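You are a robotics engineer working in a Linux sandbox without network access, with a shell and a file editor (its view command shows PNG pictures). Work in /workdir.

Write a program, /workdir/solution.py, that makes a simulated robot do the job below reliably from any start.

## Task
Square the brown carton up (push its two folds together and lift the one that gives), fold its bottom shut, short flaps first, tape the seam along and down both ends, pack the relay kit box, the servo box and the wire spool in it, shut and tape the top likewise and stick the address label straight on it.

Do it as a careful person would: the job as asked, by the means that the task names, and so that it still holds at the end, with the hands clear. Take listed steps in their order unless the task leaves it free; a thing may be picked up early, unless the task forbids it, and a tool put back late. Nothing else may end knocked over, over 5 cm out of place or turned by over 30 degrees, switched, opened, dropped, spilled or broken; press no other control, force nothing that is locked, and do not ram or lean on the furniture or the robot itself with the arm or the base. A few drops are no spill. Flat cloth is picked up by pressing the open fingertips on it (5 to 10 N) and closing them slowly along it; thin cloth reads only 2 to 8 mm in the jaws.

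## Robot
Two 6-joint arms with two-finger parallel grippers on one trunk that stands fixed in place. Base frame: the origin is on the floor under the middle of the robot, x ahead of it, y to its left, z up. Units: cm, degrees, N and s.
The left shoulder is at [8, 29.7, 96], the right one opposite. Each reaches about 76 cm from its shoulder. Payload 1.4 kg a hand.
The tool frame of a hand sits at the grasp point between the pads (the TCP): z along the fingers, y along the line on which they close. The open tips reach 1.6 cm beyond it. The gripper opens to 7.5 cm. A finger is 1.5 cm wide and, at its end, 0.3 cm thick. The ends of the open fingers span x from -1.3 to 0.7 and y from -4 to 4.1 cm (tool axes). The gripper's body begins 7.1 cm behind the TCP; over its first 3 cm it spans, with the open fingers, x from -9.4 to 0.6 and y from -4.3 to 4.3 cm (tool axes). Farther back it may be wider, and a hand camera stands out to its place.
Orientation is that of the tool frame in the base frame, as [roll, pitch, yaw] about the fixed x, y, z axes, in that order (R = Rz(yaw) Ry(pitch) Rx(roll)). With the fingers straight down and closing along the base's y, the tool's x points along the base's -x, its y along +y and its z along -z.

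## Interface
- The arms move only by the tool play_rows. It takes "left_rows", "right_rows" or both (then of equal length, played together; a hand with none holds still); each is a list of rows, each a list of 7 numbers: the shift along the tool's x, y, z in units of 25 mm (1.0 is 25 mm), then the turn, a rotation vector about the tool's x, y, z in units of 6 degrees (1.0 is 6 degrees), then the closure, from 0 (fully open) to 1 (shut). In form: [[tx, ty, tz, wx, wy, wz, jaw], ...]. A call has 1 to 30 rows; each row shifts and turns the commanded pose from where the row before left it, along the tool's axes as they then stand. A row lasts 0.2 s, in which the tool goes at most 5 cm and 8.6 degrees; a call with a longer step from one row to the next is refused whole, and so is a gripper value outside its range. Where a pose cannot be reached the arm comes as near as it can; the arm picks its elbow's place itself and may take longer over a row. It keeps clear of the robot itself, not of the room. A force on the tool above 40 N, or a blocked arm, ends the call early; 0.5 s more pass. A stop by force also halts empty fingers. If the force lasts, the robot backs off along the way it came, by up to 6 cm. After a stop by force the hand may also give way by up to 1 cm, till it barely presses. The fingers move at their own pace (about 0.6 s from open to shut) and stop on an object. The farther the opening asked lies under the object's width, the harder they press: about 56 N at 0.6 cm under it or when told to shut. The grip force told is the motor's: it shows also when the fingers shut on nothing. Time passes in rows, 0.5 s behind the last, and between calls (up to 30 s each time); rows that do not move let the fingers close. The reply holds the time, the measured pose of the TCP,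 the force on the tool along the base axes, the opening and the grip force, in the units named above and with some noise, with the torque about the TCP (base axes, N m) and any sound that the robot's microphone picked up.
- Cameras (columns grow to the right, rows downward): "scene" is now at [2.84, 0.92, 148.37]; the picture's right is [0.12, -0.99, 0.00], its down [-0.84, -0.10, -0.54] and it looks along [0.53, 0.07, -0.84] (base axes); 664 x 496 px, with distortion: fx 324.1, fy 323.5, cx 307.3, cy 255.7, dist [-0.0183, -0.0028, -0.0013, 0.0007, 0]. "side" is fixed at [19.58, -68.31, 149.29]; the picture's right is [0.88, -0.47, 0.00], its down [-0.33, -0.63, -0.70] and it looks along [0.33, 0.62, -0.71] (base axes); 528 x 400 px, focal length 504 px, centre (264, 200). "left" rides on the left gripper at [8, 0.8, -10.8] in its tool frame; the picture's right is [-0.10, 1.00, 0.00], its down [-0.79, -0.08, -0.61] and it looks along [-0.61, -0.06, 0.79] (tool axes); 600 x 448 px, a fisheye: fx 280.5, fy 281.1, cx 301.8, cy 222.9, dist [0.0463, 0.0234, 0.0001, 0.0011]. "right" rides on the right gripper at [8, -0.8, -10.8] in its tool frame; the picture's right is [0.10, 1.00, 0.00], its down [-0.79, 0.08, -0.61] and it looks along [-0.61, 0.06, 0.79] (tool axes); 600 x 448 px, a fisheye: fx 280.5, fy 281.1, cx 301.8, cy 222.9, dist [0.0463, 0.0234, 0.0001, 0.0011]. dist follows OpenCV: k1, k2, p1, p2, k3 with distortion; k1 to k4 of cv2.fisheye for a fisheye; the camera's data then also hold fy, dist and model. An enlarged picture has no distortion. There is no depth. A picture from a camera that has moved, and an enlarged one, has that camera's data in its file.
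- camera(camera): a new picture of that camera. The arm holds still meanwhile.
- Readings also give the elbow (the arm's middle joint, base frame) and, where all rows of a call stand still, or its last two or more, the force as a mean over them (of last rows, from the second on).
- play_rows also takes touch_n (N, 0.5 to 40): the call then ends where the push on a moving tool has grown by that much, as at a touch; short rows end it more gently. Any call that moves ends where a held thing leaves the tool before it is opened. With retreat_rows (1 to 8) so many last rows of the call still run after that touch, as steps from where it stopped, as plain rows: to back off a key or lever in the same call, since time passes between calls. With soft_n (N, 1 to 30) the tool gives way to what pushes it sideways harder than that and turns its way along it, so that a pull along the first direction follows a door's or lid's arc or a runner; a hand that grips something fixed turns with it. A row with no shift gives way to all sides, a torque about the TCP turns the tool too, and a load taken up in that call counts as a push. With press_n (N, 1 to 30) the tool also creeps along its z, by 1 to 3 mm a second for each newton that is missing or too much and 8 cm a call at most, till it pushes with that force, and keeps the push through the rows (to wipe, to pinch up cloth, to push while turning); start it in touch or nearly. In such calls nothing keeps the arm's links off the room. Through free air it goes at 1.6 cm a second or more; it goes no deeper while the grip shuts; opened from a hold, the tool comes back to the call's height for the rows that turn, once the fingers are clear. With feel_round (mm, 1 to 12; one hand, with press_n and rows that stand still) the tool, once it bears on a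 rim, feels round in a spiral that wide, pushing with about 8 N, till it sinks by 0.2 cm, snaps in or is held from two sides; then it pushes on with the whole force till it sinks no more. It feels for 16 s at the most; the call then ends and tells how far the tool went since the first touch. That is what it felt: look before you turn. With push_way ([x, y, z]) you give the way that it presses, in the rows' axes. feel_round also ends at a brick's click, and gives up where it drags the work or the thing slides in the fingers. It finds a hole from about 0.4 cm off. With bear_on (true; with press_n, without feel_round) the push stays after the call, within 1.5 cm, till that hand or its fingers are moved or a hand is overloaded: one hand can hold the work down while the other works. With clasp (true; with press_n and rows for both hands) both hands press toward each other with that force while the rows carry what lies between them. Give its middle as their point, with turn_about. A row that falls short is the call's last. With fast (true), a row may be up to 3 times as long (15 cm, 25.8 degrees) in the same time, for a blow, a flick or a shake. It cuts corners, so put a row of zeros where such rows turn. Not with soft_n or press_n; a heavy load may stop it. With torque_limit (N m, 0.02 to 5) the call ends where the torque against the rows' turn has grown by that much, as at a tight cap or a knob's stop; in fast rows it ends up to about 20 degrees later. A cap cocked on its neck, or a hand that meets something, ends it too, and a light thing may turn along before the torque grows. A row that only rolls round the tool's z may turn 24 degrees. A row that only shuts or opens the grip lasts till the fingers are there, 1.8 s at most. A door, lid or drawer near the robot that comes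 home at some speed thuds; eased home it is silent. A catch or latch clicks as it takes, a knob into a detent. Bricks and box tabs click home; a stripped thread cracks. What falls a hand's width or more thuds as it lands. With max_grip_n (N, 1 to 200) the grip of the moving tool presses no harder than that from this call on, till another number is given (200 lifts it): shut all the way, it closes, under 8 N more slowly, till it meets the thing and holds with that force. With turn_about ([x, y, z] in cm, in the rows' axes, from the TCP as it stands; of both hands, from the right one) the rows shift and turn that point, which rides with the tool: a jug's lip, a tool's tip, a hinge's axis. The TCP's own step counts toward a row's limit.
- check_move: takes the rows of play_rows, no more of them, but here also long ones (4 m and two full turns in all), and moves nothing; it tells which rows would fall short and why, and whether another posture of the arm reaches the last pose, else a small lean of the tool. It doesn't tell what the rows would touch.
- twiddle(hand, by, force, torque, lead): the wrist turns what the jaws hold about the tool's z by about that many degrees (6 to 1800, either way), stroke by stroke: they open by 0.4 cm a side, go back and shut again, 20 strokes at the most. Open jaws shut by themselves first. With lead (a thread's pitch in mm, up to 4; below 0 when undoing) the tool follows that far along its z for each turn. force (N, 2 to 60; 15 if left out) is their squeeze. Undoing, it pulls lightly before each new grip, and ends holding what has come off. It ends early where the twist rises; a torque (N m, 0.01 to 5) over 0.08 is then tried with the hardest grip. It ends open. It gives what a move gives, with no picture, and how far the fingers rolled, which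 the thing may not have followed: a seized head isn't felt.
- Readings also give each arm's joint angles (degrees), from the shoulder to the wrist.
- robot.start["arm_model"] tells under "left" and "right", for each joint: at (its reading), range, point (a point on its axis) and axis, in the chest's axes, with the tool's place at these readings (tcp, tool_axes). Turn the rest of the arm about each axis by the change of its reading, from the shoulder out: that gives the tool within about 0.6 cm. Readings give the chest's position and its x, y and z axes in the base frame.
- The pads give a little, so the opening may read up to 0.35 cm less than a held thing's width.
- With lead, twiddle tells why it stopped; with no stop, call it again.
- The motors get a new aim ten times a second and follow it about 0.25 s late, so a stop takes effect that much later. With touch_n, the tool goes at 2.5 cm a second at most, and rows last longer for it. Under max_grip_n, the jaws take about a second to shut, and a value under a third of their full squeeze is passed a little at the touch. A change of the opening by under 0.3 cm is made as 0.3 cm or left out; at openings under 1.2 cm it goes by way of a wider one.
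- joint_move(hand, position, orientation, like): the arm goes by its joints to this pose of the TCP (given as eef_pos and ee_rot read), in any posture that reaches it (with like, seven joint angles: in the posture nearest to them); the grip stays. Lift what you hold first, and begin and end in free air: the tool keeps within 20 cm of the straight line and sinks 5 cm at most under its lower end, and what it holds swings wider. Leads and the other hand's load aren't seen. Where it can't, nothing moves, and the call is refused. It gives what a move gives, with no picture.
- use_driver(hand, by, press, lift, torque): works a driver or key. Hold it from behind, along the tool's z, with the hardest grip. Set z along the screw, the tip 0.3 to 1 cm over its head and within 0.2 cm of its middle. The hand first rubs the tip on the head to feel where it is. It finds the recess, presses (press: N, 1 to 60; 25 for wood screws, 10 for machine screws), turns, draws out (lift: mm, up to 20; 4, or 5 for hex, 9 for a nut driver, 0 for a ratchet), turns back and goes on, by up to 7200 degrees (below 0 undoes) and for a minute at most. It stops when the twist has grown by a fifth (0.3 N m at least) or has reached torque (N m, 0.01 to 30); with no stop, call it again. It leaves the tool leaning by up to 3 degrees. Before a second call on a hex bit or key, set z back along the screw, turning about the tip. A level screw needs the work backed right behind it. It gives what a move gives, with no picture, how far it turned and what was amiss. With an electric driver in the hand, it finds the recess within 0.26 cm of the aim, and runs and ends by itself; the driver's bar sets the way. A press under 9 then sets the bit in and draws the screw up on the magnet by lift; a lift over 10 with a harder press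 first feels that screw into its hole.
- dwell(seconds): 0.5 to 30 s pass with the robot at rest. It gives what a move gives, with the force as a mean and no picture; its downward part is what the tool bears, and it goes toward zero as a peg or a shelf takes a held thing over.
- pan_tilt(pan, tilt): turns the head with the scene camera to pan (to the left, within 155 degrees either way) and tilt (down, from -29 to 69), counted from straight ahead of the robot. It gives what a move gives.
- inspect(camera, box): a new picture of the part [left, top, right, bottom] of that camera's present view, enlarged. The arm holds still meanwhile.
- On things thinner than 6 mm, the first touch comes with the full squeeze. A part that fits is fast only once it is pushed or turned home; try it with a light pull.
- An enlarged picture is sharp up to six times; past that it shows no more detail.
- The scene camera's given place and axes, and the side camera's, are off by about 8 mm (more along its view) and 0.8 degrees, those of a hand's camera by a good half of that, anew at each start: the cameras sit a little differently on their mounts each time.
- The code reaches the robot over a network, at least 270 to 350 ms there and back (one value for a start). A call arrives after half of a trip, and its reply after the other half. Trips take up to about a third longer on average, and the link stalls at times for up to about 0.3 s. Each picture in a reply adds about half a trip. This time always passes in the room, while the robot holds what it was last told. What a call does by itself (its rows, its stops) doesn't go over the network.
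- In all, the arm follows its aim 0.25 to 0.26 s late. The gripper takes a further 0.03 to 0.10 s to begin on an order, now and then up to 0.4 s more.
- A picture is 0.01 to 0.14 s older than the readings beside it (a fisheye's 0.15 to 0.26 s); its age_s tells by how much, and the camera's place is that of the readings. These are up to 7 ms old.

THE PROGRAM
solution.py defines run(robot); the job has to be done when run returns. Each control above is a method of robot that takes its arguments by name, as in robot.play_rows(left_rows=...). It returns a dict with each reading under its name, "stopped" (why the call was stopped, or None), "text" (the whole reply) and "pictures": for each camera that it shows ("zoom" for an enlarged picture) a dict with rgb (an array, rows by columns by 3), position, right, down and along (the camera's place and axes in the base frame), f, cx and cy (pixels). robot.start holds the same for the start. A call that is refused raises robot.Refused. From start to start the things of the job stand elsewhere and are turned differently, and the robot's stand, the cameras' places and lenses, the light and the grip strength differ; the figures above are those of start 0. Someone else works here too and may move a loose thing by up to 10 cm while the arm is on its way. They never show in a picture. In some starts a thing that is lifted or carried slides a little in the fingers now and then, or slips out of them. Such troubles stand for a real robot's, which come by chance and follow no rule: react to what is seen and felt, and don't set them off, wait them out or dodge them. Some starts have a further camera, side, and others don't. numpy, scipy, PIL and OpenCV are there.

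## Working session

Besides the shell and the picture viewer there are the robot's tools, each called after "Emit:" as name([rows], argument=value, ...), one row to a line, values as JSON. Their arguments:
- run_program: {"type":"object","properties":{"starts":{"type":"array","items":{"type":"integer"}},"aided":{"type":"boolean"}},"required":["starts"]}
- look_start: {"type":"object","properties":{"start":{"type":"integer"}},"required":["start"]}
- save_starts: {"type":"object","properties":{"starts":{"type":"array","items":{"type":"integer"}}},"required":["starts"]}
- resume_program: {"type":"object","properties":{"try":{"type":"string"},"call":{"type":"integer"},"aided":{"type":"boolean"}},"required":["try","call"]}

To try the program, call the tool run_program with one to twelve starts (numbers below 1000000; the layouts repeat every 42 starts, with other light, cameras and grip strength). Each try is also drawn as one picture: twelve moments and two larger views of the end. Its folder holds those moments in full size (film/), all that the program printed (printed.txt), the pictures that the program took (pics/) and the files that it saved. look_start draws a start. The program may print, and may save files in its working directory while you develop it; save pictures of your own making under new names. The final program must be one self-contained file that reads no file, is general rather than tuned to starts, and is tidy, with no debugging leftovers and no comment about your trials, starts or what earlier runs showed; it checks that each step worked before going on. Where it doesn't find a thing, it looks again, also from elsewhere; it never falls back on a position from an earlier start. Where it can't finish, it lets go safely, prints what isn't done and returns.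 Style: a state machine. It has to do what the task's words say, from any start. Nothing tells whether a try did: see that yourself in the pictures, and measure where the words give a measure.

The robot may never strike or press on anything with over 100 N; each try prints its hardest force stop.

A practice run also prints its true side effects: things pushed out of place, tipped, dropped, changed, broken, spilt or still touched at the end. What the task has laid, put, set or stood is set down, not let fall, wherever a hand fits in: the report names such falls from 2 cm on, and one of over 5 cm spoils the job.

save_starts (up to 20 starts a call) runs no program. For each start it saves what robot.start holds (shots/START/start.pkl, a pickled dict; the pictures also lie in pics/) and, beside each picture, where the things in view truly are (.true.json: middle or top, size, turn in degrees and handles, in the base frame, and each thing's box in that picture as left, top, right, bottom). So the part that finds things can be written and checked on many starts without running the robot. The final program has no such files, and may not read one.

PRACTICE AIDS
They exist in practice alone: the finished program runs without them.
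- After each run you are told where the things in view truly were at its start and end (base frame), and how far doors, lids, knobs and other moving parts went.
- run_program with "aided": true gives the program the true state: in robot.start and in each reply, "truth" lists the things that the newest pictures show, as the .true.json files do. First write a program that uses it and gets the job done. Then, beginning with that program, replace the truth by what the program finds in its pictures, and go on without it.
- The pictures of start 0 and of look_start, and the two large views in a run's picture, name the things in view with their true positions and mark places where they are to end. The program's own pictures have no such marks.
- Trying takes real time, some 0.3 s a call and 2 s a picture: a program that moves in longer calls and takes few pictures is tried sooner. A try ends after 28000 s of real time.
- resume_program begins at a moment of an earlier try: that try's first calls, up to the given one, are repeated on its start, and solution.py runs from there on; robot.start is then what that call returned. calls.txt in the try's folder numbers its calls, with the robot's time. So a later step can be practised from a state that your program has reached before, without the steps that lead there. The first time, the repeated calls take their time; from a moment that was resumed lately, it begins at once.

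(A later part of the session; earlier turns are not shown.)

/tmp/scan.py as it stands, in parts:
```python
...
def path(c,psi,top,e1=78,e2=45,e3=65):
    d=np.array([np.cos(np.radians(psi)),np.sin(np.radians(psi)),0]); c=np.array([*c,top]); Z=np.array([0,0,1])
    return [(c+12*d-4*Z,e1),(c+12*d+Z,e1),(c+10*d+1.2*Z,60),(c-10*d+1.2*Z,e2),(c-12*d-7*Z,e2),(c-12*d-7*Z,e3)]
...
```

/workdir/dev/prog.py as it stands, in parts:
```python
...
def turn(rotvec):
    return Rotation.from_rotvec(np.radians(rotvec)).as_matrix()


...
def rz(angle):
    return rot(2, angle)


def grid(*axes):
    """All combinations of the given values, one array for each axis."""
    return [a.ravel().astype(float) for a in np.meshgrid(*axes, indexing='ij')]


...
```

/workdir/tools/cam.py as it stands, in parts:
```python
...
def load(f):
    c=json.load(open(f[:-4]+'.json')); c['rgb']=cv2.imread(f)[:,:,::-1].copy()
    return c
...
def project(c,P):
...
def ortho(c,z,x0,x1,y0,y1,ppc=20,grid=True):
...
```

Emit:
run_program(starts=[7,9,21,26,27,3,14,33,40,18,31,37], aided=true)

```text
start 7: the program ran to its end; ended at 28 s after 18 calls; force stops 0; side effects: none; picture: runs/050_start7/film.png
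truly, at the start (base frame, cm): relay kit box middle [53.0, 24.8, 75.5], turned -142.0 degrees; brown carton inside top [52.7, -8.6, 81.8], turned 173.0 degrees; servo box middle [39.2, 9.6, 75.7], turned -47.0 degrees; wire spool middle [29.7, 13.5, 75.6], turned 159.0 degrees; address label middle [55.5, 12.5, 81.5], turned -90.0 degrees; brown carton back wall middle [37.2, -11.1, 75.1], turned to 178.0 degrees (shut 90.0, open 0.0); brown carton right wall middle [34.2, -10.7, 74.4], turned to 2.0 degrees (shut 90.0, open 0.0); brown carton right top flap middle [33.2, -19.1, 74.4], turned to -0.0 degrees (shut 90.0, open 0.0); brown carton back top flap middle [36.1, -19.9, 75.1], turned to 0.0 degrees (shut 90.0, open 0.0); brown carton right bottom flap middle [35.3, -2.3, 74.4], turned to -0.0 degrees (shut 90.0, open 0.0); brown carton back bottom flap middle [38.4, -2.3, 75.1], turned to 0.0 degrees (shut 90.0, open 0.0); label feeder middle [58.1, 12.5, 77.7], turned -90.0 degrees; brown carton front top flap middle [51.0, -21.8, 74.2], turned to 0.0 degrees (shut 90.0, open 0.0); brown carton left wall middle [55.1, -13.4, 74.8], turned to 2.0 degrees (shut 90.0, open 0.0); brown carton front bottom flap middle [53.3, -4.2, 74.2], turned to 0.0 degrees (shut 90.0, open 0.0); brown carton left top flap middle [54.0, -21.8, 74.8], turned to 0.0 degrees (shut 90.0, open 0.0)
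truly, at the end (base frame, cm): relay kit box middle [53.0, 24.8, 75.5], turned -142.0 degrees; brown carton inside top [52.7, -8.6, 81.8], turned 173.0 degrees; servo box middle [39.2, 9.6, 75.7], turned -47.0 degrees; wire spool middle [29.7, 13.5, 75.6], turned 159.0 degrees; address label middle [55.5, 12.5, 81.5], turned -90.0 degrees
truly, parts that move: brown carton back wall turns from 90 (shut) to 0 (open) degrees: 178 at the start, 178 to 178 on the way, 178 at the end; brown carton right wall turns from 90 (shut) to 0 (open) degrees: 2 at the start, 2 to 2 on the way, 2 at the end; brown carton right top flap turns from 90 (shut) to 0 (open) degrees: -0 at the start, -0 to -0 on the way, -0 at the end; brown carton back top flap turns from 90 (shut) to 0 (open) degrees: 0 at the start, 0 to 0 on the way, 0 at the end; brown carton right bottom flap turns from 90 (shut) to 0 (open) degrees: -0 at the start, -0 to -0 on the way, -0 at the end; brown carton back bottom flap turns from 90 (shut) to 0 (open) degrees: 0 at the start, 0 to 0 on the way, 0 at the end; brown carton front top flap turns from 90 (shut) to 0 (open) degrees: 0 at the start, 0 to 0 on the way, 0 at the end; brown carton left wall turns from 90 (shut) to 0 (open) degrees: 2 at the start, 2 to 2 on the way, 2 at the end
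['stopped', 'time_s', 'left_eef_pos', 'left_ee_rot', 'left_force', 'left_torque', 'left_grip_width', 'left_grip_force', 'left_joint angles', 'left_elbow', 'right_eef_pos', 'right_ee_rot', 'right_force', 'right_torque', 'right_grip_width', 'right_grip_force', 'right_joint angles', 'right_elbow', 'chest position', 'chest axes', 'head pan, tilt'] [3.5, 58.2]

start 9: the program ran to its end; ended at 28 s after 18 calls; force stops 0; side effects: none; picture: runs/050_start9/film.png
truly, at the start (base frame, cm): relay kit box middle [7.1, 47.0, 75.5], turned -60.0 degrees; brown carton inside top [44.4, 29.7, 81.8], turned -53.0 degrees; servo box middle [21.8, 30.8, 75.7], turned 42.0 degrees; wire spool middle [21.8, 45.7, 75.6], turned 102.0 degrees; address label middle [35.1, 53.1, 81.5], turned -54.0 degrees; brown carton left bottom flap middle [39.4, 29.6, 74.8], turned to 0.0 degrees (shut 90.0, open 0.0); brown carton front bottom flap middle [40.9, 27.0, 74.2], turned to 0.0 degrees (shut 90.0, open 0.0); brown carton left wall middle [46.1, 34.8, 74.8], turned to 2.0 degrees (shut 90.0, open 0.0); brown carton back bottom flap middle [50.0, 15.1, 75.1], turned to 0.0 degrees (shut 90.0, open 0.0); brown carton right bottom flap middle [52.1, 12.9, 74.4], turned to -0.0 degrees (shut 90.0, open 0.0); label feeder middle [37.2, 54.7, 77.7], turned -54.0 degrees; brown carton left top flap middle [52.9, 40.0, 74.8], turned to 0.0 degrees (shut 90.0, open 0.0); brown carton front top flap middle [55.0, 37.8, 74.2], turned to 0.0 degrees (shut 90.0, open 0.0); brown carton back wall middle [57.1, 20.5, 75.1], turned to 178.0 degrees (shut 90.0, open 0.0); brown carton right wall middle [58.9, 18.1, 74.4], turned to 2.0 degrees (shut 90.0, open 0.0);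 brown carton back top flap middle [64.1, 25.9, 75.1], turned to 0.0 degrees (shut 90.0, open 0.0)
truly, at the end (base frame, cm): brown carton middle [48.0, 32.4, 74.2], turned -53.0 degrees; brown carton inside top [44.4, 29.7, 81.8], turned -53.0 degrees; servo box middle [21.8, 30.8, 75.7], turned 42.0 degrees; wire spool middle [21.8, 45.7, 75.6], turned 102.0 degrees; address label middle [35.1, 53.1, 81.5], turned -54.0 degrees
truly, parts that move: brown carton left bottom flap turns from 90 (shut) to 0 (open) degrees: 0 at the start, 0 to 0 on the way, 0 at the end; brown carton front bottom flap turns from 90 (shut) to 0 (open) degrees: 0 at the start, 0 to 0 on the way, 0 at the end; brown carton left wall turns from 90 (shut) to 0 (open) degrees: 2 at the start, 2 to 2 on the way, 2 at the end; brown carton back bottom flap turns from 90 (shut) to 0 (open) degrees: 0 at the start, 0 to 0 on the way, 0 at the end; brown carton right bottom flap turns from 90 (shut) to 0 (open) degrees: -0 at the start, -0 to -0 on the way, -0 at the end; brown carton left top flap turns from 90 (shut) to 0 (open) degrees: 0 at the start, 0 to 0 on the way, 0 at the end; brown carton front top flap turns from 90 (shut) to 0 (open) degrees: 0 at the start, 0 to 0 on the way, 0 at the end; brown carton back wall turns from 90 (shut) to 0 (open) degrees: 178 at the start, 178 to 178 on the way, 178 at the end
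['stopped', 'time_s', 'left_eef_pos', 'left_ee_rot', 'left_force', 'left_torque', 'left_grip_width', 'left_grip_force', 'left_joint angles', 'left_elbow', 'right_eef_pos', 'right_ee_rot', 'right_force', 'right_torque', 'right_grip_width', 'right_grip_force', 'right_joint angles', 'right_elbow', 'chest position', 'chest axes', 'head pan, tilt'] [43.4, 58.7]

start 21: the program ran to its end; ended at 28 s after 18 calls; force stops 0; side effects: none; picture: runs/050_start21/film.png
truly, at the start (base frame, cm): relay kit box middle [47.8, -8.3, 75.5], turned -79.0 degrees; brown carton inside top [32.0, -17.7, 81.8], turned -132.0 degrees; servo box middle [64.2, -5.1, 75.7], turned 149.0 degrees; wire spool middle [56.4, 0.8, 75.6], turned -105.0 degrees; address label middle [60.2, -23.6, 81.5], turned -125.0 degrees; brown carton back wall middle [25.3, -31.9, 75.1], turned to 178.0 degrees (shut 90.0, open 0.0); brown carton back top flap middle [32.0, -37.8, 75.1], turned to 0.0 degrees (shut 90.0, open 0.0); brown carton left bottom flap middle [31.0, -12.8, 74.8], turned to 0.0 degrees (shut 90.0, open 0.0); brown carton front top flap middle [41.9, -26.6, 74.2], turned to 0.0 degrees (shut 90.0, open 0.0); brown carton left wall middle [37.3, -18.4, 74.8], turned to 2.0 degrees (shut 90.0, open 0.0); brown carton left top flap middle [43.7, -24.1, 74.8], turned to 0.0 degrees (shut 90.0, open 0.0); brown carton back bottom flap middle [18.7, -26.0, 75.1], turned to 0.0 degrees (shut 90.0, open 0.0); brown carton front bottom flap middle [28.7, -14.8, 74.2], turned to 0.0 degrees (shut 90.0, open 0.0); label feeder middle [62.3, -25.1, 77.7], turned -125.0 degrees; red tape gun middle [12.0, -59.2, 76.9], turned -33.0 degrees; leaflet middle [47.5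, -68.1, 87.3], turned -138.0 degrees
truly, at the end (base frame, cm): brown carton middle [35.3, -20.7, 74.2], turned -132.0 degrees; relay kit box middle [47.8, -8.3, 75.5], turned -79.0 degrees; brown carton inside top [32.0, -17.7, 81.8], turned -132.0 degrees; servo box middle [64.2, -5.1, 75.7], turned 149.0 degrees; wire spool middle [56.4, 0.8, 75.6], turned -105.0 degrees; address label middle [60.2, -23.6, 81.5], turned -125.0 degrees
truly, parts that move: brown carton back wall turns from 90 (shut) to 0 (open) degrees: 178 at the start, 178 to 178 on the way, 178 at the end; brown carton back top flap turns from 90 (shut) to 0 (open) degrees: 0 at the start, 0 to 0 on the way, 0 at the end; brown carton left bottom flap turns from 90 (shut) to 0 (open) degrees: 0 at the start, 0 to 0 on the way, 0 at the end; brown carton front top flap turns from 90 (shut) to 0 (open) degrees: 0 at the start, 0 to 0 on the way, 0 at the end; brown carton left wall turns from 90 (shut) to 0 (open) degrees: 2 at the start, 2 to 2 on the way, 2 at the end; brown carton left top flap turns from 90 (shut) to 0 (open) degrees: 0 at the start, 0 to 0 on the way, 0 at the end; brown carton back bottom flap turns from 90 (shut) to 0 (open) degrees: 0 at the start, 0 to 0 on the way, 0 at the end; brown carton front bottom flap turns from 90 (shut) to 0 (open) degrees: 0 at the start, 0 to 0 on the way, 0 at the end
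['stopped', 'time_s', 'left_eef_pos', 'left_ee_rot', 'left_force', 'left_torque', 'left_grip_width', 'left_grip_force', 'left_joint angles', 'left_elbow', 'right_eef_pos', 'right_ee_rot', 'right_force', 'right_torque', 'right_grip_width', 'right_grip_force', 'right_joint angles', 'right_elbow', 'chest position', 'chest axes', 'head pan, tilt'] [-20.7, 57.9]

start 26: the program ran to its end; ended at 29 s after 18 calls; force stops 0; side effects: none; picture: runs/050_start26/film.png
truly, at the start (base frame, cm): relay kit box middle [46.6, 16.2, 75.5], turned -15.0 degrees; brown carton inside top [49.3, -5.8, 81.8], turned -131.0 degrees; servo box middle [34.2, 1.1, 75.7], turned -91.0 degrees; wire spool middle [36.7, 9.1, 75.6], turned 179.0 degrees; address label middle [64.6, 14.1, 81.5], turned -73.0 degrees; brown carton back bottom flap middle [36.2, -14.3, 75.1], turned to 0.0 degrees (shut 90.0, open 0.0); brown carton right bottom flap middle [34.6, -16.9, 74.4], turned to -0.0 degrees (shut 90.0, open 0.0); brown carton front bottom flap middle [46.0, -2.9, 74.2], turned to 0.0 degrees (shut 90.0, open 0.0); brown carton back wall middle [43.0, -20.1, 75.1], turned to 178.0 degrees (shut 90.0, open 0.0); brown carton left bottom flap middle [48.2, -0.9, 74.8], turned to 0.0 degrees (shut 90.0, open 0.0); brown carton right wall middle [41.0, -22.4, 74.4], turned to 2.0 degrees (shut 90.0, open 0.0); brown carton left wall middle [54.7, -6.4, 74.8], turned to 2.0 degrees (shut 90.0, open 0.0); label feeder middle [67.1, 14.9, 77.7], turned -73.0 degrees; brown carton back top flap middle [49.7, -25.9, 75.1], turned to 0.0 degrees (shut 90.0, open 0.0); brown carton right top flap middle [47.5, -27.9, 74.4], turned to -0.0 degrees (shut 90.0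, open 0.0); brown carton front top flap middle [59.5, -14.5, 74.2], turned to 0.0 degrees (shut 90.0, open 0.0)
truly, at the end (base frame, cm): brown carton middle [52.7, -8.7, 74.2], turned -131.0 degrees; relay kit box middle [46.6, 16.2, 75.5], turned -15.0 degrees; brown carton inside top [49.3, -5.8, 81.8], turned -131.0 degrees; servo box middle [34.2, 1.1, 75.7], turned -91.0 degrees; wire spool middle [36.7, 9.1, 75.6], turned 179.0 degrees; address label middle [64.6, 14.1, 81.5], turned -73.0 degrees
truly, parts that move: brown carton back bottom flap turns from 90 (shut) to 0 (open) degrees: 0 at the start, 0 to 0 on the way, 0 at the end; brown carton right bottom flap turns from 90 (shut) to 0 (open) degrees: -0 at the start, -0 to -0 on the way, -0 at the end; brown carton front bottom flap turns from 90 (shut) to 0 (open) degrees: 0 at the start, 0 to 0 on the way, 0 at the end; brown carton back wall turns from 90 (shut) to 0 (open) degrees: 178 at the start, 178 to 178 on the way, 178 at the end; brown carton left bottom flap turns from 90 (shut) to 0 (open) degrees: 0 at the start, 0 to 0 on the way, 0 at the end; brown carton right wall turns from 90 (shut) to 0 (open) degrees: 2 at the start, 2 to 2 on the way, 2 at the end; brown carton left wall turns from 90 (shut) to 0 (open) degrees: 2 at the start, 2 to 2 on the way, 2 at the end; brown carton back top flap turns from 90 (shut) to 0 (open) degrees: 0 at the start, 0 to 0 on the way, 0 at the end
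['stopped', 'time_s', 'left_eef_pos', 'left_ee_rot', 'left_force', 'left_torque', 'left_grip_width', 'left_grip_force', 'left_joint angles', 'left_elbow', 'right_eef_pos', 'right_ee_rot', 'right_force', 'right_torque', 'right_grip_width', 'right_grip_force', 'right_joint angles', 'right_elbow', 'chest position', 'chest axes', 'head pan, tilt'] [-1.4, 57.8]

start 27: the program ran to its end; ended at 27 s after 18 calls; force stops 0; side effects: none; picture: runs/050_start27/film.png
truly, at the start (base frame, cm): brown carton middle [47.9, 23.5, 74.2], turned -26.0 degrees; relay kit box middle [18.9, 44.7, 75.5], turned -36.0 degrees; brown carton inside top [45.9, 19.5, 81.8], turned -26.0 degrees; servo box middle [25.6, 34.9, 75.7], turned 122.0 degrees; wire spool middle [32.7, 47.5, 75.6], turned 126.0 degrees; address label middle [42.4, 52.9, 81.5], turned -72.0 degrees; label feeder middle [44.9, 53.7, 77.7], turned -72.0 degrees; brown carton left bottom flap middle [41.4, 17.2, 74.8], turned to 0.0 degrees (shut 90.0, open 0.0); brown carton front bottom flap middle [44.0, 15.5, 74.2], turned to 0.0 degrees (shut 90.0, open 0.0); brown carton left top flap middle [49.0, 32.4, 74.8], turned to 0.0 degrees (shut 90.0, open 0.0); brown carton left wall middle [45.2, 24.8, 74.8], turned to 2.0 degrees (shut 90.0, open 0.0); brown carton front top flap middle [51.8, 31.4, 74.2], turned to 0.0 degrees (shut 90.0, open 0.0); brown carton back bottom flap middle [57.4, 8.9, 75.1], turned to 0.0 degrees (shut 90.0, open 0.0); brown carton back wall middle [61.3, 16.8, 75.1], turned to 178.0 degrees (shut 90.0, open 0.0)
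truly, at the end (base frame, cm): brown carton middle [47.9, 23.5, 74.2], turned -26.0 degrees; relay kit box middle [18.9, 44.7, 75.5], turned -36.0 degrees; brown carton inside top [45.9, 19.5, 81.8], turned -26.0 degrees; servo box middle [25.6, 34.9, 75.7], turned 122.0 degrees; wire spool middle [32.7, 47.5, 75.6], turned 126.0 degrees; address label middle [42.4, 52.9, 81.5], turned -72.0 degrees
truly, parts that move: brown carton left bottom flap turns from 90 (shut) to 0 (open) degrees: 0 at the start, 0 to 0 on the way, 0 at the end; brown carton front bottom flap turns from 90 (shut) to 0 (open) degrees: 0 at the start, 0 to 0 on the way, 0 at the end; brown carton left top flap turns from 90 (shut) to 0 (open) degrees: 0 at the start, 0 to 0 on the way, 0 at the end; brown carton left wall turns from 90 (shut) to 0 (open) degrees: 2 at the start, 2 to 2 on the way, 2 at the end; brown carton front top flap turns from 90 (shut) to 0 (open) degrees: 0 at the start, 0 to 0 on the way, 0 at the end; brown carton back bottom flap turns from 90 (shut) to 0 (open) degrees: 0 at the start, 0 to 0 on the way, 0 at the end; brown carton back wall turns from 90 (shut) to 0 (open) degrees: 178 at the start, 178 to 178 on the way, 178 at the end; brown carton back top flap turns from 90 (shut) to 0 (open) degrees: 0 at the start, 0 to 0 on the way, 0 at the end
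['stopped', 'time_s', 'left_eef_pos', 'left_ee_rot', 'left_force', 'left_torque', 'left_grip_width', 'left_grip_force', 'left_joint angles', 'left_elbow', 'right_eef_pos', 'right_ee_rot', 'right_force', 'right_torque', 'right_grip_width', 'right_grip_force', 'right_joint angles', 'right_elbow', 'chest position', 'chest axes', 'head pan, tilt'] [36.4, 54.8]

start 3: the program ran to its end; ended at 28 s after 18 calls; force stops 0; side effects: none; picture: runs/050_start3/film.png
truly, at the start (base frame, cm): brown carton middle [45.5, 3.5, 74.2], turned -97.0 degrees; relay kit box middle [53.6, 25.4, 75.5], turned -114.0 degrees; brown carton inside top [41.0, 4.0, 81.8], turned -97.0 degrees; servo box middle [43.3, 26.2, 75.7], turned 38.0 degrees; wire spool middle [65.6, 20.5, 75.6], turned 3.0 degrees; address label middle [64.7, 8.6, 81.5], turned -79.0 degrees; brown carton back bottom flap middle [34.9, -10.4, 75.1], turned to 0.0 degrees (shut 90.0, open 0.0); brown carton right bottom flap middle [35.0, -13.4, 74.4], turned to -0.0 degrees (shut 90.0, open 0.0); brown carton front bottom flap middle [36.6, 4.5, 74.2], turned to 0.0 degrees (shut 90.0, open 0.0); brown carton left bottom flap middle [37.4, 7.4, 74.8], turned to 0.0 degrees (shut 90.0, open 0.0); brown carton back wall middle [43.8, -11.4, 75.1], turned to 178.0 degrees (shut 90.0, open 0.0); brown carton right wall middle [43.4, -14.4, 74.4], turned to 2.0 degrees (shut 90.0, open 0.0); brown carton left wall middle [45.8, 6.5, 74.8], turned to 2.0 degrees (shut 90.0, open 0.0); brown carton back top flap middle [52.6, -12.4, 75.1], turned to 0.0 degrees (shut 90.0, open 0.0); brown carton right top flap middle [51.8, -15.4, 74.4], turned to -0.0 degrees (shut 90.0, open 0.0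); brown carton front top flap middle [54.3, 2.5, 74.2], turned to 0.0 degrees (shut 90.0, open 0.0)
truly, at the end (base frame, cm): brown carton middle [45.5, 3.5, 74.2], turned -97.0 degrees; relay kit box middle [53.6, 25.4, 75.5], turned -114.0 degrees; brown carton inside top [41.0, 4.0, 81.8], turned -97.0 degrees; servo box middle [43.3, 26.2, 75.7], turned 38.0 degrees; wire spool middle [65.6, 20.5, 75.6], turned 3.0 degrees; address label middle [64.7, 8.6, 81.5], turned -79.0 degrees
truly, parts that move: brown carton back bottom flap turns from 90 (shut) to 0 (open) degrees: 0 at the start, 0 to 0 on the way, 0 at the end; brown carton right bottom flap turns from 90 (shut) to 0 (open) degrees: -0 at the start, -0 to -0 on the way, -0 at the end; brown carton front bottom flap turns from 90 (shut) to 0 (open) degrees: 0 at the start, 0 to 0 on the way, 0 at the end; brown carton left bottom flap turns from 90 (shut) to 0 (open) degrees: 0 at the start, 0 to 0 on the way, 0 at the end; brown carton back wall turns from 90 (shut) to 0 (open) degrees: 178 at the start, 178 to 178 on the way, 178 at the end; brown carton right wall turns from 90 (shut) to 0 (open) degrees: 2 at the start, 2 to 2 on the way, 2 at the end; brown carton left wall turns from 90 (shut) to 0 (open) degrees: 2 at the start, 2 to 2 on the way, 2 at the end; brown carton back top flap turns from 90 (shut) to 0 (open) degrees: 0 at the start, 0 to 0 on the way, 0 at the end
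['stopped', 'time_s', 'left_eef_pos', 'left_ee_rot', 'left_force', 'left_torque', 'left_grip_width', 'left_grip_force', 'left_joint angles', 'left_elbow', 'right_eef_pos', 'right_ee_rot', 'right_force', 'right_torque', 'right_grip_width', 'right_grip_force', 'right_joint angles', 'right_elbow', 'chest position', 'chest axes', 'head pan, tilt'] [31.2, 59.6]

start 14: the program ran to its end; ended at 28 s after 18 calls; force stops 0; side effects: none; picture: runs/050_start14/film.png
truly, at the start (base frame, cm): relay kit box middle [40.4, 9.3, 75.5], turned -31.0 degrees; brown carton inside top [47.4, -6.2, 81.8], turned -116.0 degrees; servo box middle [48.3, 25.5, 75.7], turned -162.0 degrees; wire spool middle [35.9, 28.9, 75.6], turned 80.0 degrees; address label middle [62.9, 21.9, 81.5], turned -115.0 degrees; brown carton back bottom flap middle [36.7, -17.7, 75.1], turned to 0.0 degrees (shut 90.0, open 0.0); brown carton right bottom flap middle [35.8, -20.6, 74.4], turned to -0.0 degrees (shut 90.0, open 0.0); brown carton front bottom flap middle [43.4, -4.2, 74.2], turned to 0.0 degrees (shut 90.0, open 0.0); brown carton left bottom flap middle [45.1, -1.7, 74.8], turned to 0.0 degrees (shut 90.0, open 0.0); brown carton back wall middle [44.7, -21.6, 75.1], turned to 178.0 degrees (shut 90.0, open 0.0); brown carton right wall middle [43.4, -24.3, 74.4], turned to 2.0 degrees (shut 90.0, open 0.0); brown carton left wall middle [52.7, -5.5, 74.8], turned to 2.0 degrees (shut 90.0, open 0.0); brown carton back top flap middle [52.7, -25.6, 75.1], turned to 0.0 degrees (shut 90.0, open 0.0); brown carton right top flap middle [51.0, -28.1, 74.4], turned to -0.0 degrees (shut 90.0, open 0.0); brown carton front top flap middle [59.3, -12.1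, 74.2], turned to 0.0 degrees (shut 90.0, open 0.0); brown carton left top flap middle [60.3, -9.3, 74.8], turned to 0.0 degrees (shut 90.0, open 0.0)
truly, at the end (base frame, cm): brown carton middle [51.3, -8.2, 74.2], turned -116.0 degrees; relay kit box middle [40.4, 9.3, 75.5], turned -31.0 degrees; brown carton inside top [47.4, -6.2, 81.8], turned -116.0 degrees; servo box middle [48.3, 25.5, 75.7], turned -162.0 degrees; wire spool middle [35.9, 28.9, 75.6], turned 80.0 degrees; address label middle [62.9, 21.9, 81.5], turned -115.0 degrees
truly, parts that move: brown carton back bottom flap turns from 90 (shut) to 0 (open) degrees: 0 at the start, 0 to 0 on the way, 0 at the end; brown carton right bottom flap turns from 90 (shut) to 0 (open) degrees: -0 at the start, -0 to -0 on the way, -0 at the end; brown carton front bottom flap turns from 90 (shut) to 0 (open) degrees: 0 at the start, 0 to 0 on the way, 0 at the end; brown carton left bottom flap turns from 90 (shut) to 0 (open) degrees: 0 at the start, 0 to 0 on the way, 0 at the end; brown carton back wall turns from 90 (shut) to 0 (open) degrees: 178 at the start, 178 to 178 on the way, 178 at the end; brown carton right wall turns from 90 (shut) to 0 (open) degrees: 2 at the start, 2 to 2 on the way, 2 at the end; brown carton left wall turns from 90 (shut) to 0 (open) degrees: 2 at the start, 2 to 2 on the way, 2 at the end; brown carton back top flap turns from 90 (shut) to 0 (open) degrees: 0 at the start, 0 to 0 on the way, 0 at the end
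['stopped', 'time_s', 'left_eef_pos', 'left_ee_rot', 'left_force', 'left_torque', 'left_grip_width', 'left_grip_force', 'left_joint angles', 'left_elbow', 'right_eef_pos', 'right_ee_rot', 'right_force', 'right_torque', 'right_grip_width', 'right_grip_force', 'right_joint angles', 'right_elbow', 'chest position', 'chest axes', 'head pan, tilt'] [5.5, 47.3]

start 33: the program ran to its end; ended at 27 s after 18 calls; force stops 0; side effects: none; picture: runs/050_start33/film.png
truly, at the start (base frame, cm): brown carton middle [47.8, -9.9, 74.2], turned -102.0 degrees; relay kit box middle [38.0, 24.9, 75.5], turned 126.0 degrees; brown carton inside top [43.4, -9.0, 81.8], turned -102.0 degrees; servo box middle [46.8, 11.5, 75.7], turned 134.0 degrees; wire spool middle [34.8, 11.2, 75.6], turned 5.0 degrees; address label middle [60.0, 12.4, 81.5], turned -102.0 degrees; brown carton front bottom flap middle [39.1, -8.1, 74.2], turned to 0.0 degrees (shut 90.0, open 0.0); brown carton left bottom flap middle [40.0, -5.2, 74.8], turned to 0.0 degrees (shut 90.0, open 0.0); brown carton back bottom flap middle [36.0, -22.8, 75.1], turned to 0.0 degrees (shut 90.0, open 0.0); brown carton right bottom flap middle [35.8, -25.8, 74.4], turned to -0.0 degrees (shut 90.0, open 0.0); brown carton left wall middle [48.4, -6.9, 74.8], turned to 2.0 degrees (shut 90.0, open 0.0); brown carton back wall middle [44.7, -24.6, 75.1], turned to 178.0 degrees (shut 90.0, open 0.0); label feeder middle [62.5, 11.9, 77.7], turned -102.0 degrees; brown carton right wall middle [44.1, -27.5, 74.4], turned to 2.0 degrees (shut 90.0, open 0.0); brown carton left top flap middle [56.7, -8.7, 74.8], turned to 0.0 degrees (shut 90.0, open 0.0); brown carton front top flap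 middle [56.5, -11.7, 74.2], turned to 0.0 degrees (shut 90.0, open 0.0)
truly, at the end (base frame, cm): brown carton middle [47.8, -9.9, 74.2], turned -102.0 degrees; relay kit box middle [38.0, 24.9, 75.5], turned 126.0 degrees; brown carton inside top [43.4, -9.0, 81.8], turned -102.0 degrees; servo box middle [46.8, 11.5, 75.7], turned 134.0 degrees; wire spool middle [34.8, 11.2, 75.6], turned 5.0 degrees; address label middle [60.0, 12.4, 81.5], turned -102.0 degrees
truly, parts that move: brown carton front bottom flap turns from 90 (shut) to 0 (open) degrees: 0 at the start, 0 to 0 on the way, 0 at the end; brown carton left bottom flap turns from 90 (shut) to 0 (open) degrees: 0 at the start, 0 to 0 on the way, 0 at the end; brown carton back bottom flap turns from 90 (shut) to 0 (open) degrees: 0 at the start, 0 to 0 on the way, 0 at the end; brown carton right bottom flap turns from 90 (shut) to 0 (open) degrees: -0 at the start, -0 to -0 on the way, -0 at the end; brown carton left wall turns from 90 (shut) to 0 (open) degrees: 2 at the start, 2 to 2 on the way, 2 at the end; brown carton back wall turns from 90 (shut) to 0 (open) degrees: 178 at the start, 178 to 178 on the way, 178 at the end; brown carton right wall turns from 90 (shut) to 0 (open) degrees: 2 at the start, 2 to 2 on the way, 2 at the end; brown carton left top flap turns from 90 (shut) to 0 (open) degrees: 0 at the start, 0 to 0 on the way, 0 at the end
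['stopped', 'time_s', 'left_eef_pos', 'left_ee_rot', 'left_force', 'left_torque', 'left_grip_width', 'left_grip_force', 'left_joint angles', 'left_elbow', 'right_eef_pos', 'right_ee_rot', 'right_force', 'right_torque', 'right_grip_width', 'right_grip_force', 'right_joint angles', 'right_elbow', 'chest position', 'chest axes', 'head pan, tilt'] [-1.2, 58.3]

start 40: the program ran to its end; ended at 28 s after 18 calls; force stops 0; side effects: none; picture: runs/050_start40/film.png
truly, at the start (base frame, cm): brown carton middle [38.7, 2.3, 74.2], turned -97.0 degrees; relay kit box middle [34.1, 21.4, 75.5], turned 162.0 degrees; brown carton inside top [34.3, 2.9, 81.8], turned -97.0 degrees; servo box middle [33.3, 32.9, 75.7], turned -94.0 degrees; wire spool middle [21.5, 30.6, 75.6], turned 92.0 degrees; address label middle [45.4, 28.8, 81.5], turned -101.0 degrees; brown carton left bottom flap middle [30.7, 6.4, 74.8], turned to 0.0 degrees (shut 90.0, open 0.0); brown carton front bottom flap middle [29.9, 3.4, 74.2], turned to 0.0 degrees (shut 90.0, open 0.0); brown carton left wall middle [39.1, 5.3, 74.8], turned to 2.0 degrees (shut 90.0, open 0.0); brown carton back bottom flap middle [28.0, -11.4, 75.1], turned to 0.0 degrees (shut 90.0, open 0.0); label feeder middle [47.9, 28.3, 77.7], turned -101.0 degrees; brown carton right bottom flap middle [28.0, -14.5, 74.4], turned to -0.0 degrees (shut 90.0, open 0.0); brown carton back wall middle [36.8, -12.5, 75.1], turned to 178.0 degrees (shut 90.0, open 0.0); brown carton right wall middle [36.5, -15.5, 74.4], turned to 2.0 degrees (shut 90.0, open 0.0); brown carton left top flap middle [47.5, 4.3, 74.8], turned to 0.0 degrees (shut 90.0, open 0.0); brown carton front top flap middle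 [47.5, 1.2, 74.2], turned to 0.0 degrees (shut 90.0, open 0.0)
truly, at the end (base frame, cm): brown carton middle [38.7, 2.3, 74.2], turned -97.0 degrees; relay kit box middle [34.1, 21.4, 75.5], turned 162.0 degrees; brown carton inside top [34.3, 2.9, 81.8], turned -97.0 degrees; servo box middle [33.3, 32.9, 75.7], turned -94.0 degrees; wire spool middle [21.5, 30.6, 75.6], turned 92.0 degrees; address label middle [45.4, 28.8, 81.5], turned -101.0 degrees
truly, parts that move: brown carton left bottom flap turns from 90 (shut) to 0 (open) degrees: 0 at the start, 0 to 0 on the way, 0 at the end; brown carton front bottom flap turns from 90 (shut) to 0 (open) degrees: 0 at the start, 0 to 0 on the way, 0 at the end; brown carton left wall turns from 90 (shut) to 0 (open) degrees: 2 at the start, 2 to 2 on the way, 2 at the end; brown carton back bottom flap turns from 90 (shut) to 0 (open) degrees: 0 at the start, 0 to 0 on the way, 0 at the end; brown carton right bottom flap turns from 90 (shut) to 0 (open) degrees: -0 at the start, -0 to -0 on the way, -0 at the end; brown carton back wall turns from 90 (shut) to 0 (open) degrees: 178 at the start, 178 to 178 on the way, 178 at the end; brown carton right wall turns from 90 (shut) to 0 (open) degrees: 2 at the start, 2 to 2 on the way, 2 at the end; brown carton left top flap turns from 90 (shut) to 0 (open) degrees: 0 at the start, 0 to 0 on the way, 0 at the end
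['stopped', 'time_s', 'left_eef_pos', 'left_ee_rot', 'left_force', 'left_torque', 'left_grip_width', 'left_grip_force', 'left_joint angles', 'left_elbow', 'right_eef_pos', 'right_ee_rot', 'right_force', 'right_torque', 'right_grip_width', 'right_grip_force', 'right_joint angles', 'right_elbow', 'chest position', 'chest axes', 'head pan, tilt'] [18.1, 61.2]

start 18: the program ran to its end; ended at 27 s after 18 calls; force stops 0; side effects: none; picture: runs/050_start18/film.png
truly, at the start (base frame, cm): brown carton middle [31.5, -7.1, 74.2], turned -93.0 degrees; relay kit box middle [36.6, 11.5, 75.5], turned -83.0 degrees; brown carton inside top [27.0, -6.8, 81.8], turned -93.0 degrees; servo box middle [26.7, 13.5, 75.7], turned 53.0 degrees; wire spool middle [48.7, 29.1, 75.6], turned -144.0 degrees; address label middle [50.6, 14.6, 81.5], turned -91.0 degrees; brown carton left bottom flap middle [23.1, -3.6, 74.8], turned to 0.0 degrees (shut 90.0, open 0.0); brown carton left wall middle [31.6, -4.1, 74.8], turned to 2.0 degrees (shut 90.0, open 0.0); brown carton front bottom flap middle [22.6, -6.6, 74.2], turned to 0.0 degrees (shut 90.0, open 0.0); label feeder middle [53.2, 14.6, 77.7], turned -91.0 degrees; brown carton left top flap middle [40.1, -4.5, 74.8], turned to 0.0 degrees (shut 90.0, open 0.0); brown carton front top flap middle [40.3, -7.6, 74.2], turned to 0.0 degrees (shut 90.0, open 0.0); brown carton back bottom flap middle [21.8, -21.6, 75.1], turned to 0.0 degrees (shut 90.0, open 0.0); brown carton back wall middle [30.6, -22.0, 75.1], turned to 178.0 degrees (shut 90.0, open 0.0); brown carton right bottom flap middle [22.0, -24.6, 74.4], turned to -0.0 degrees (shut 90.0, open 0.0); brown carton right wall middle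 [30.5, -25.1, 74.4], turned to 2.0 degrees (shut 90.0, open 0.0)
truly, at the end (base frame, cm): brown carton middle [31.5, -7.1, 74.2], turned -93.0 degrees; relay kit box middle [36.6, 11.5, 75.5], turned -83.0 degrees; brown carton inside top [27.0, -6.8, 81.8], turned -93.0 degrees; servo box middle [26.7, 13.5, 75.7], turned 53.0 degrees; wire spool middle [48.7, 29.1, 75.6], turned -144.0 degrees; address label middle [50.6, 14.6, 81.5], turned -91.0 degrees
truly, parts that move: brown carton left bottom flap turns from 90 (shut) to 0 (open) degrees: 0 at the start, 0 to 0 on the way, 0 at the end; brown carton left wall turns from 90 (shut) to 0 (open) degrees: 2 at the start, 2 to 2 on the way, 2 at the end; brown carton front bottom flap turns from 90 (shut) to 0 (open) degrees: 0 at the start, 0 to 0 on the way, 0 at the end; brown carton left top flap turns from 90 (shut) to 0 (open) degrees: 0 at the start, 0 to 0 on the way, 0 at the end; brown carton front top flap turns from 90 (shut) to 0 (open) degrees: 0 at the start, 0 to 0 on the way, 0 at the end; brown carton back bottom flap turns from 90 (shut) to 0 (open) degrees: 0 at the start, 0 to 0 on the way, 0 at the end; brown carton back wall turns from 90 (shut) to 0 (open) degrees: 178 at the start, 178 to 178 on the way, 178 at the end; brown carton right bottom flap turns from 90 (shut) to 0 (open) degrees: -0 at the start, -0 to -0 on the way, -0 at the end
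['stopped', 'time_s', 'left_eef_pos', 'left_ee_rot', 'left_force', 'left_torque', 'left_grip_width', 'left_grip_force', 'left_joint angles', 'left_elbow', 'right_eef_pos', 'right_ee_rot', 'right_force', 'right_torque', 'right_grip_width', 'right_grip_force', 'right_joint angles', 'right_elbow', 'chest position', 'chest axes', 'head pan, tilt'] [7.1, 61.7]

start 31: the program ran to its end; ended at 28 s after 18 calls; force stops 0; side effects: none; picture: runs/050_start31/film.png
truly, at the start (base frame, cm): brown carton middle [49.8, -7.1, 74.2], turned -75.0 degrees; relay kit box middle [46.3, 28.3, 75.5], turned 28.0 degrees; brown carton inside top [45.5, -8.3, 81.8], turned -75.0 degrees; servo box middle [56.4, 21.2, 75.7], turned 19.0 degrees; wire spool middle [55.1, 13.0, 75.6], turned -80.0 degrees; address label middle [65.9, 16.4, 81.5], turned -86.0 degrees; brown carton left bottom flap middle [40.8, -6.4, 74.8], turned to 0.0 degrees (shut 90.0, open 0.0); brown carton front bottom flap middle [41.2, -9.4, 74.2], turned to 0.0 degrees (shut 90.0, open 0.0); brown carton left wall middle [49.0, -4.2, 74.8], turned to 2.0 degrees (shut 90.0, open 0.0); brown carton back bottom flap middle [45.0, -23.9, 75.1], turned to 0.0 degrees (shut 90.0, open 0.0); brown carton left top flap middle [57.2, -2.0, 74.8], turned to 0.0 degrees (shut 90.0, open 0.0); brown carton back wall middle [53.6, -21.6, 75.1], turned to 178.0 degrees (shut 90.0, open 0.0); brown carton front top flap middle [58.4, -4.8, 74.2], turned to 0.0 degrees (shut 90.0, open 0.0); label feeder middle [68.5, 16.6, 77.7], turned -86.0 degrees; brown carton back top flap middle [62.2, -19.3, 75.1], turned to 0.0 degrees (shut 90.0, open 0.0)
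truly, at the end (base frame, cm): brown carton middle [49.8, -7.1, 74.2], turned -75.0 degrees; relay kit box middle [46.3, 28.3, 75.5], turned 28.0 degrees; brown carton inside top [45.5, -8.3, 81.8], turned -75.0 degrees; servo box middle [56.4, 21.2, 75.7], turned 19.0 degrees; wire spool middle [55.1, 13.0, 75.6], turned -80.0 degrees; address label middle [65.9, 16.4, 81.5], turned -86.0 degrees
truly, parts that move: brown carton left bottom flap turns from 90 (shut) to 0 (open) degrees: 0 at the start, 0 to 0 on the way, 0 at the end; brown carton front bottom flap turns from 90 (shut) to 0 (open) degrees: 0 at the start, 0 to 0 on the way, 0 at the end; brown carton left wall turns from 90 (shut) to 0 (open) degrees: 2 at the start, 2 to 2 on the way, 2 at the end; brown carton back bottom flap turns from 90 (shut) to 0 (open) degrees: 0 at the start, 0 to 0 on the way, 0 at the end; brown carton left top flap turns from 90 (shut) to 0 (open) degrees: 0 at the start, 0 to 0 on the way, 0 at the end; brown carton back wall turns from 90 (shut) to 0 (open) degrees: 178 at the start, 178 to 178 on the way, 178 at the end; brown carton front top flap turns from 90 (shut) to 0 (open) degrees: 0 at the start, 0 to 0 on the way, 0 at the end; brown carton back top flap turns from 90 (shut) to 0 (open) degrees: 0 at the start, 0 to 0 on the way, 0 at the end
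['stopped', 'time_s', 'left_eef_pos', 'left_ee_rot', 'left_force', 'left_torque', 'left_grip_width', 'left_grip_force', 'left_joint angles', 'left_elbow', 'right_eef_pos', 'right_ee_rot', 'right_force', 'right_torque', 'right_grip_width', 'right_grip_force', 'right_joint angles', 'right_elbow', 'chest position', 'chest axes', 'head pan, tilt'] [8.3, 54.9]

start 37: the program ran to its end; ended at 28 s after 18 calls; force stops 0; side effects: none; picture: runs/050_start37/film.png
truly, at the start (base frame, cm): relay kit box middle [43.4, 6.6, 75.5], turned -97.0 degrees; brown carton inside top [47.6, -13.1, 81.8], turned -88.0 degrees; servo box middle [42.7, 18.6, 75.7], turned -157.0 degrees; wire spool middle [53.0, 7.8, 75.6], turned 101.0 degrees; address label middle [66.9, 9.7, 81.5], turned -84.0 degrees; brown carton left bottom flap middle [43.5, -10.2, 74.8], turned to 0.0 degrees (shut 90.0, open 0.0); brown carton front bottom flap middle [43.2, -13.2, 74.2], turned to 0.0 degrees (shut 90.0, open 0.0); brown carton back bottom flap middle [43.7, -28.2, 75.1], turned to 0.0 degrees (shut 90.0, open 0.0); brown carton left wall middle [52.0, -9.9, 74.8], turned to 2.0 degrees (shut 90.0, open 0.0); brown carton right bottom flap middle [44.2, -31.2, 74.4], turned to -0.0 degrees (shut 90.0, open 0.0); brown carton back wall middle [52.6, -27.9, 75.1], turned to 178.0 degrees (shut 90.0, open 0.0); brown carton left top flap middle [60.5, -9.6, 74.8], turned to 0.0 degrees (shut 90.0, open 0.0); label feeder middle [69.5, 10.0, 77.7], turned -84.0 degrees; brown carton right wall middle [52.7, -30.9, 74.4], turned to 2.0 degrees (shut 90.0, open 0.0); brown carton front top flap middle [60.9, -12.6, 74.2], turned to 0.0 degrees (shut 90.0,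 open 0.0)
truly, at the end (base frame, cm): brown carton middle [52.1, -12.9, 74.2], turned -88.0 degrees; relay kit box middle [43.4, 6.6, 75.5], turned -97.0 degrees; brown carton inside top [47.6, -13.1, 81.8], turned -88.0 degrees; servo box middle [42.7, 18.6, 75.7], turned -157.0 degrees; wire spool middle [53.0, 7.8, 75.6], turned 101.0 degrees; address label middle [66.9, 9.7, 81.5], turned -84.0 degrees
truly, parts that move: brown carton left bottom flap turns from 90 (shut) to 0 (open) degrees: 0 at the start, 0 to 0 on the way, 0 at the end; brown carton front bottom flap turns from 90 (shut) to 0 (open) degrees: 0 at the start, 0 to 0 on the way, 0 at the end; brown carton back bottom flap turns from 90 (shut) to 0 (open) degrees: 0 at the start, 0 to 0 on the way, 0 at the end; brown carton left wall turns from 90 (shut) to 0 (open) degrees: 2 at the start, 2 to 2 on the way, 2 at the end; brown carton right bottom flap turns from 90 (shut) to 0 (open) degrees: -0 at the start, -0 to -0 on the way, -0 at the end; brown carton back wall turns from 90 (shut) to 0 (open) degrees: 178 at the start, 178 to 178 on the way, 178 at the end; brown carton left top flap turns from 90 (shut) to 0 (open) degrees: 0 at the start, 0 to 0 on the way, 0 at the end; brown carton right wall turns from 90 (shut) to 0 (open) degrees: 2 at the start, 2 to 2 on the way, 2 at the end
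['stopped', 'time_s', 'left_eef_pos', 'left_ee_rot', 'left_force', 'left_torque', 'left_grip_width', 'left_grip_force', 'left_joint angles', 'left_elbow', 'right_eef_pos', 'right_ee_rot', 'right_force', 'right_torque', 'right_grip_width', 'right_grip_force', 'right_joint angles', 'right_elbow', 'chest position', 'chest axes', 'head pan, tilt'] [-2.7, 55.0]
```

```bash
cd /workdir && cat > dev/surv.py <<'E'
import pickle,glob,numpy as np
S=[7,9,21,26,27,3,14,33,40,18,31,37]
def log(s): return pickle.load(open(f'/workdir/runs/050_start{s}/log.pkl','rb'))
def truth(s):
    T={}
    for e in log(s):
        for t in e[2] or []: T.setdefault(t['name'],t)
    return T
E
python3 - <<'E'
import sys; sys.path[:0]=['dev','tools']
from surv import *
import cam,cv2
ims=[]
for s in S:
    L=log(s); T=truth(s); pic=L[0][3]['scene']
    l=T.get('leaflet'); g=T.get('red tape gun')
    print(s,l and (l['centre'],l['yaw']),g and (g['centre'],g['yaw']),[n for n in T if 'carton' not in n][5:])
    im=cam.ortho(pic,74,-5,110,-85,85,2.7,20); cv2.putText(im,str(s),(20,30),0,.8,(0,0,255),2); ims.append(im)
cv2.imwrite('view/m.png',np.vstack([np.hstack(ims[i:i+3]) for i in range(0,12,3)]))
print(L[1][2][0],L[1][3]['zoom']['rgb'].shape,{k:v for k,v in L[1][3]['zoom'].items() if k!='rgb'})
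E
```

```text
7 None ([45.8, -45.1, 76.9], 2.0) ['red tape gun']
9 None ([73.5, 2.5, 76.9], 32.0) []
21 None None []
26 None None []
27 None ([76.7, 8.7, 76.9], 49.0) []
3 None None []
14 None None []
33 None None []
40 None None []
18 None None []
31 None ([59.1, -42.1, 76.9], 18.0) ['red tape gun']
37 None None []
{'name': 'brown carton', 'centre': [52.1, -12.9, 74.2], 'size': [21.0, 10.1, 0.4], 'yaw': -88.0, 'tilt': 0, 'foot_top_z': [74.0, 74.3]} (498, 664, 3) {'position': array([  3.2 ,  -0.37, 148.71]), 'right': array([-0.0471, -0.9989,  0.    ]), 'down': array([-0.8182,  0.0386, -0.5736]), 'along': array([ 0.573 , -0.027 , -0.8191]), 'f': 555.7, 'cx': 288.6, 'cy': 261.7, 'age_s': 0.021}
```

View /workdir/view/m.png

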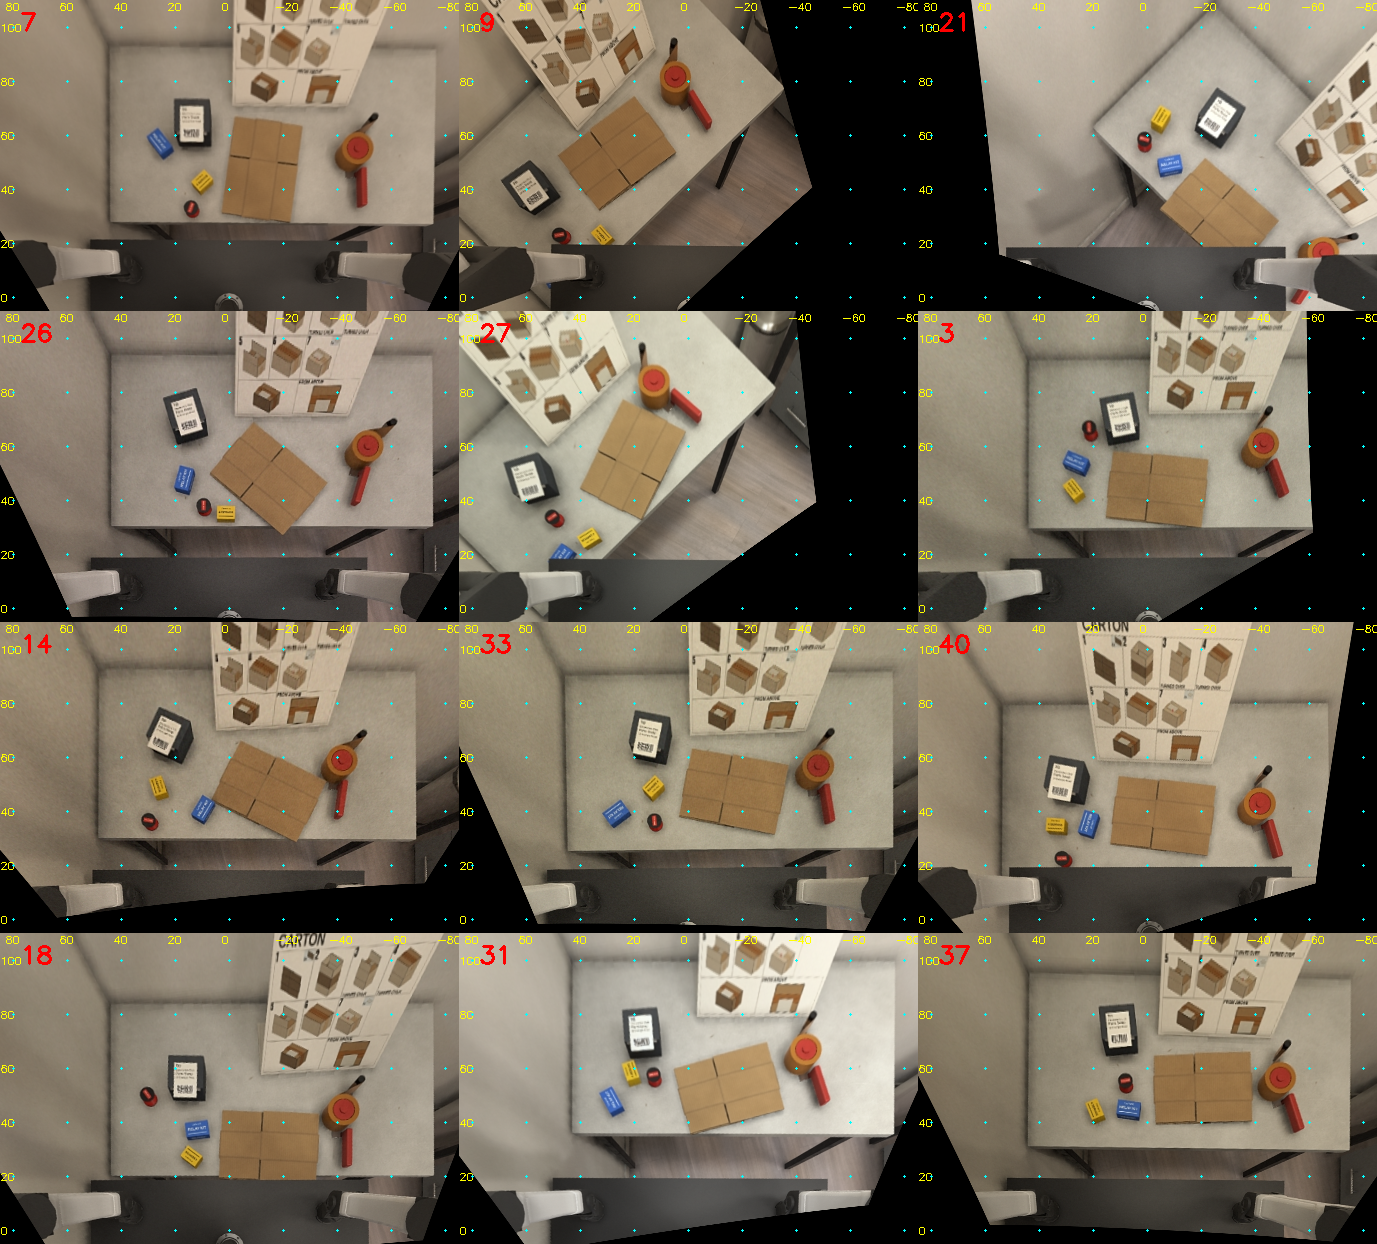

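```bash
cd /workdir
cat >> dev/surv.py <<'E'
import sys; sys.path[:0]=['/workdir/tools','/workdir/dev']
import cam
from prog import *
def corners(t):
    s=np.array(t['size'])/2; G=np.array(grid((-1,1),(-1,1),(-1,1))).T*s
    return G@rz(t['yaw']).T+t['centre']
def moved(pic,v):
    p=dict(pic); R=turn(v[3:]); p['position']=pic['position']+v[:3]
    for k in('right','down','along'): p[k]=R@pic[k]
    return p
def true_cam(entries,prior=(2,2),names=('relay kit box','servo box','address label','brown carton','label feeder','wire spool')):
    def res(v):
        o=[]
        for pic,truth in entries:
            p=moved(pic,v); H,W=pic['rgb'].shape[:2]
            for t in truth or []:
                if t['name'] in names and 'box' in t:
                    u=cam.project(p,corners(t)); b=np.r_[u.min(0),u.max(0)]; B=np.array(t['box'],float)
                    ok=(B>1)&(B<[W-2,H-2,W-2,H-2])
                    o+=list(((b-B)*ok))
        return np.r_[o,v[:3]/prior[0]*.5,v[3:]/prior[1]*.5]
    r=optimize.least_squares(res,np.zeros(6),loss='soft_l1')
    return r.x,r.fun[:-6]
E
python3 - <<'E'
import sys; sys.path[:0]=['dev','tools']
from surv import *
np.set_printoptions(precision=2,suppress=True,linewidth=170)
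for s in S[:5]:
    L=log(s)
    E=[(list(e[3].values())[0],e[2]) for e in L if e[0][:4] in('scen','zoom','tips')]
    v,r=true_cam(E); print(s,v,np.abs(r).mean(),len(r)); 
    if s==7: print(r[:48].reshape(-1,4)); print([(e[0],[t['name'] for t in e[2] if 'carton ' not in t['name']]) for e in L if e[0][:4] in('left','righ')])
E
```

```text
7 [0. 0. 0. 0. 0. 0.] nan 0
[]
[('left0', ['relay kit box', 'servo box', 'wire spool', 'address label', 'label feeder']), ('right0', ['relay kit box', 'servo box', 'wire spool', 'address label', 'label feeder']), ('left2', ['relay kit box', 'servo box', 'wire spool', 'address label', 'label feeder', 'red tape gun']), ('right2', ['relay kit box', 'servo box', 'wire spool', 'address label', 'label feeder', 'red tape gun'])]
9 [0. 0. 0. 0. 0. 0.] nan 0
21 [0. 0. 0. 0. 0. 0.] nan 0
26 [0. 0. 0. 0. 0. 0.] nan 0
27 [0. 0. 0. 0. 0. 0.] nan 0<stdin>:7: RuntimeWarning: Mean of empty slice.
numpy/_core/_methods.py:144: RuntimeWarning: invalid value encountered in scalar divide
  ret = ret.dtype.type(ret / rcount)
```

```bash
cd /workdir && python3 - <<'E'
import sys; sys.path[:0]=['dev','tools']
from surv import *
ims=[]
for s,ks in ((7,(1,2,5)),(14,(6,3,7))):
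    L=log(s)
    for k in ks:
        pic=list(L[k][3].values())[0]; im=pic['rgb'][:,:,::-1].copy()
        for h in HANDS:
            p,R=L[k][1][h]
            for x in(-.75,.75):
              for y in ((0,) if L[k][0][-1]!='2' else (-3.9,3.9)):
                u=cam.project(pic,p+R@vec(x-.0,y,1.6)); cv2.circle(im,tuple(int(v) for v in u),2,(0,255,0),-1)
        ims.append(cv2.resize(im,(560,420)))
cv2.imwrite('view/m.png',np.vstack([np.hstack(ims[i:i+3]) for i in range(0,6,3)]))
E
```

```text
(no output)
```

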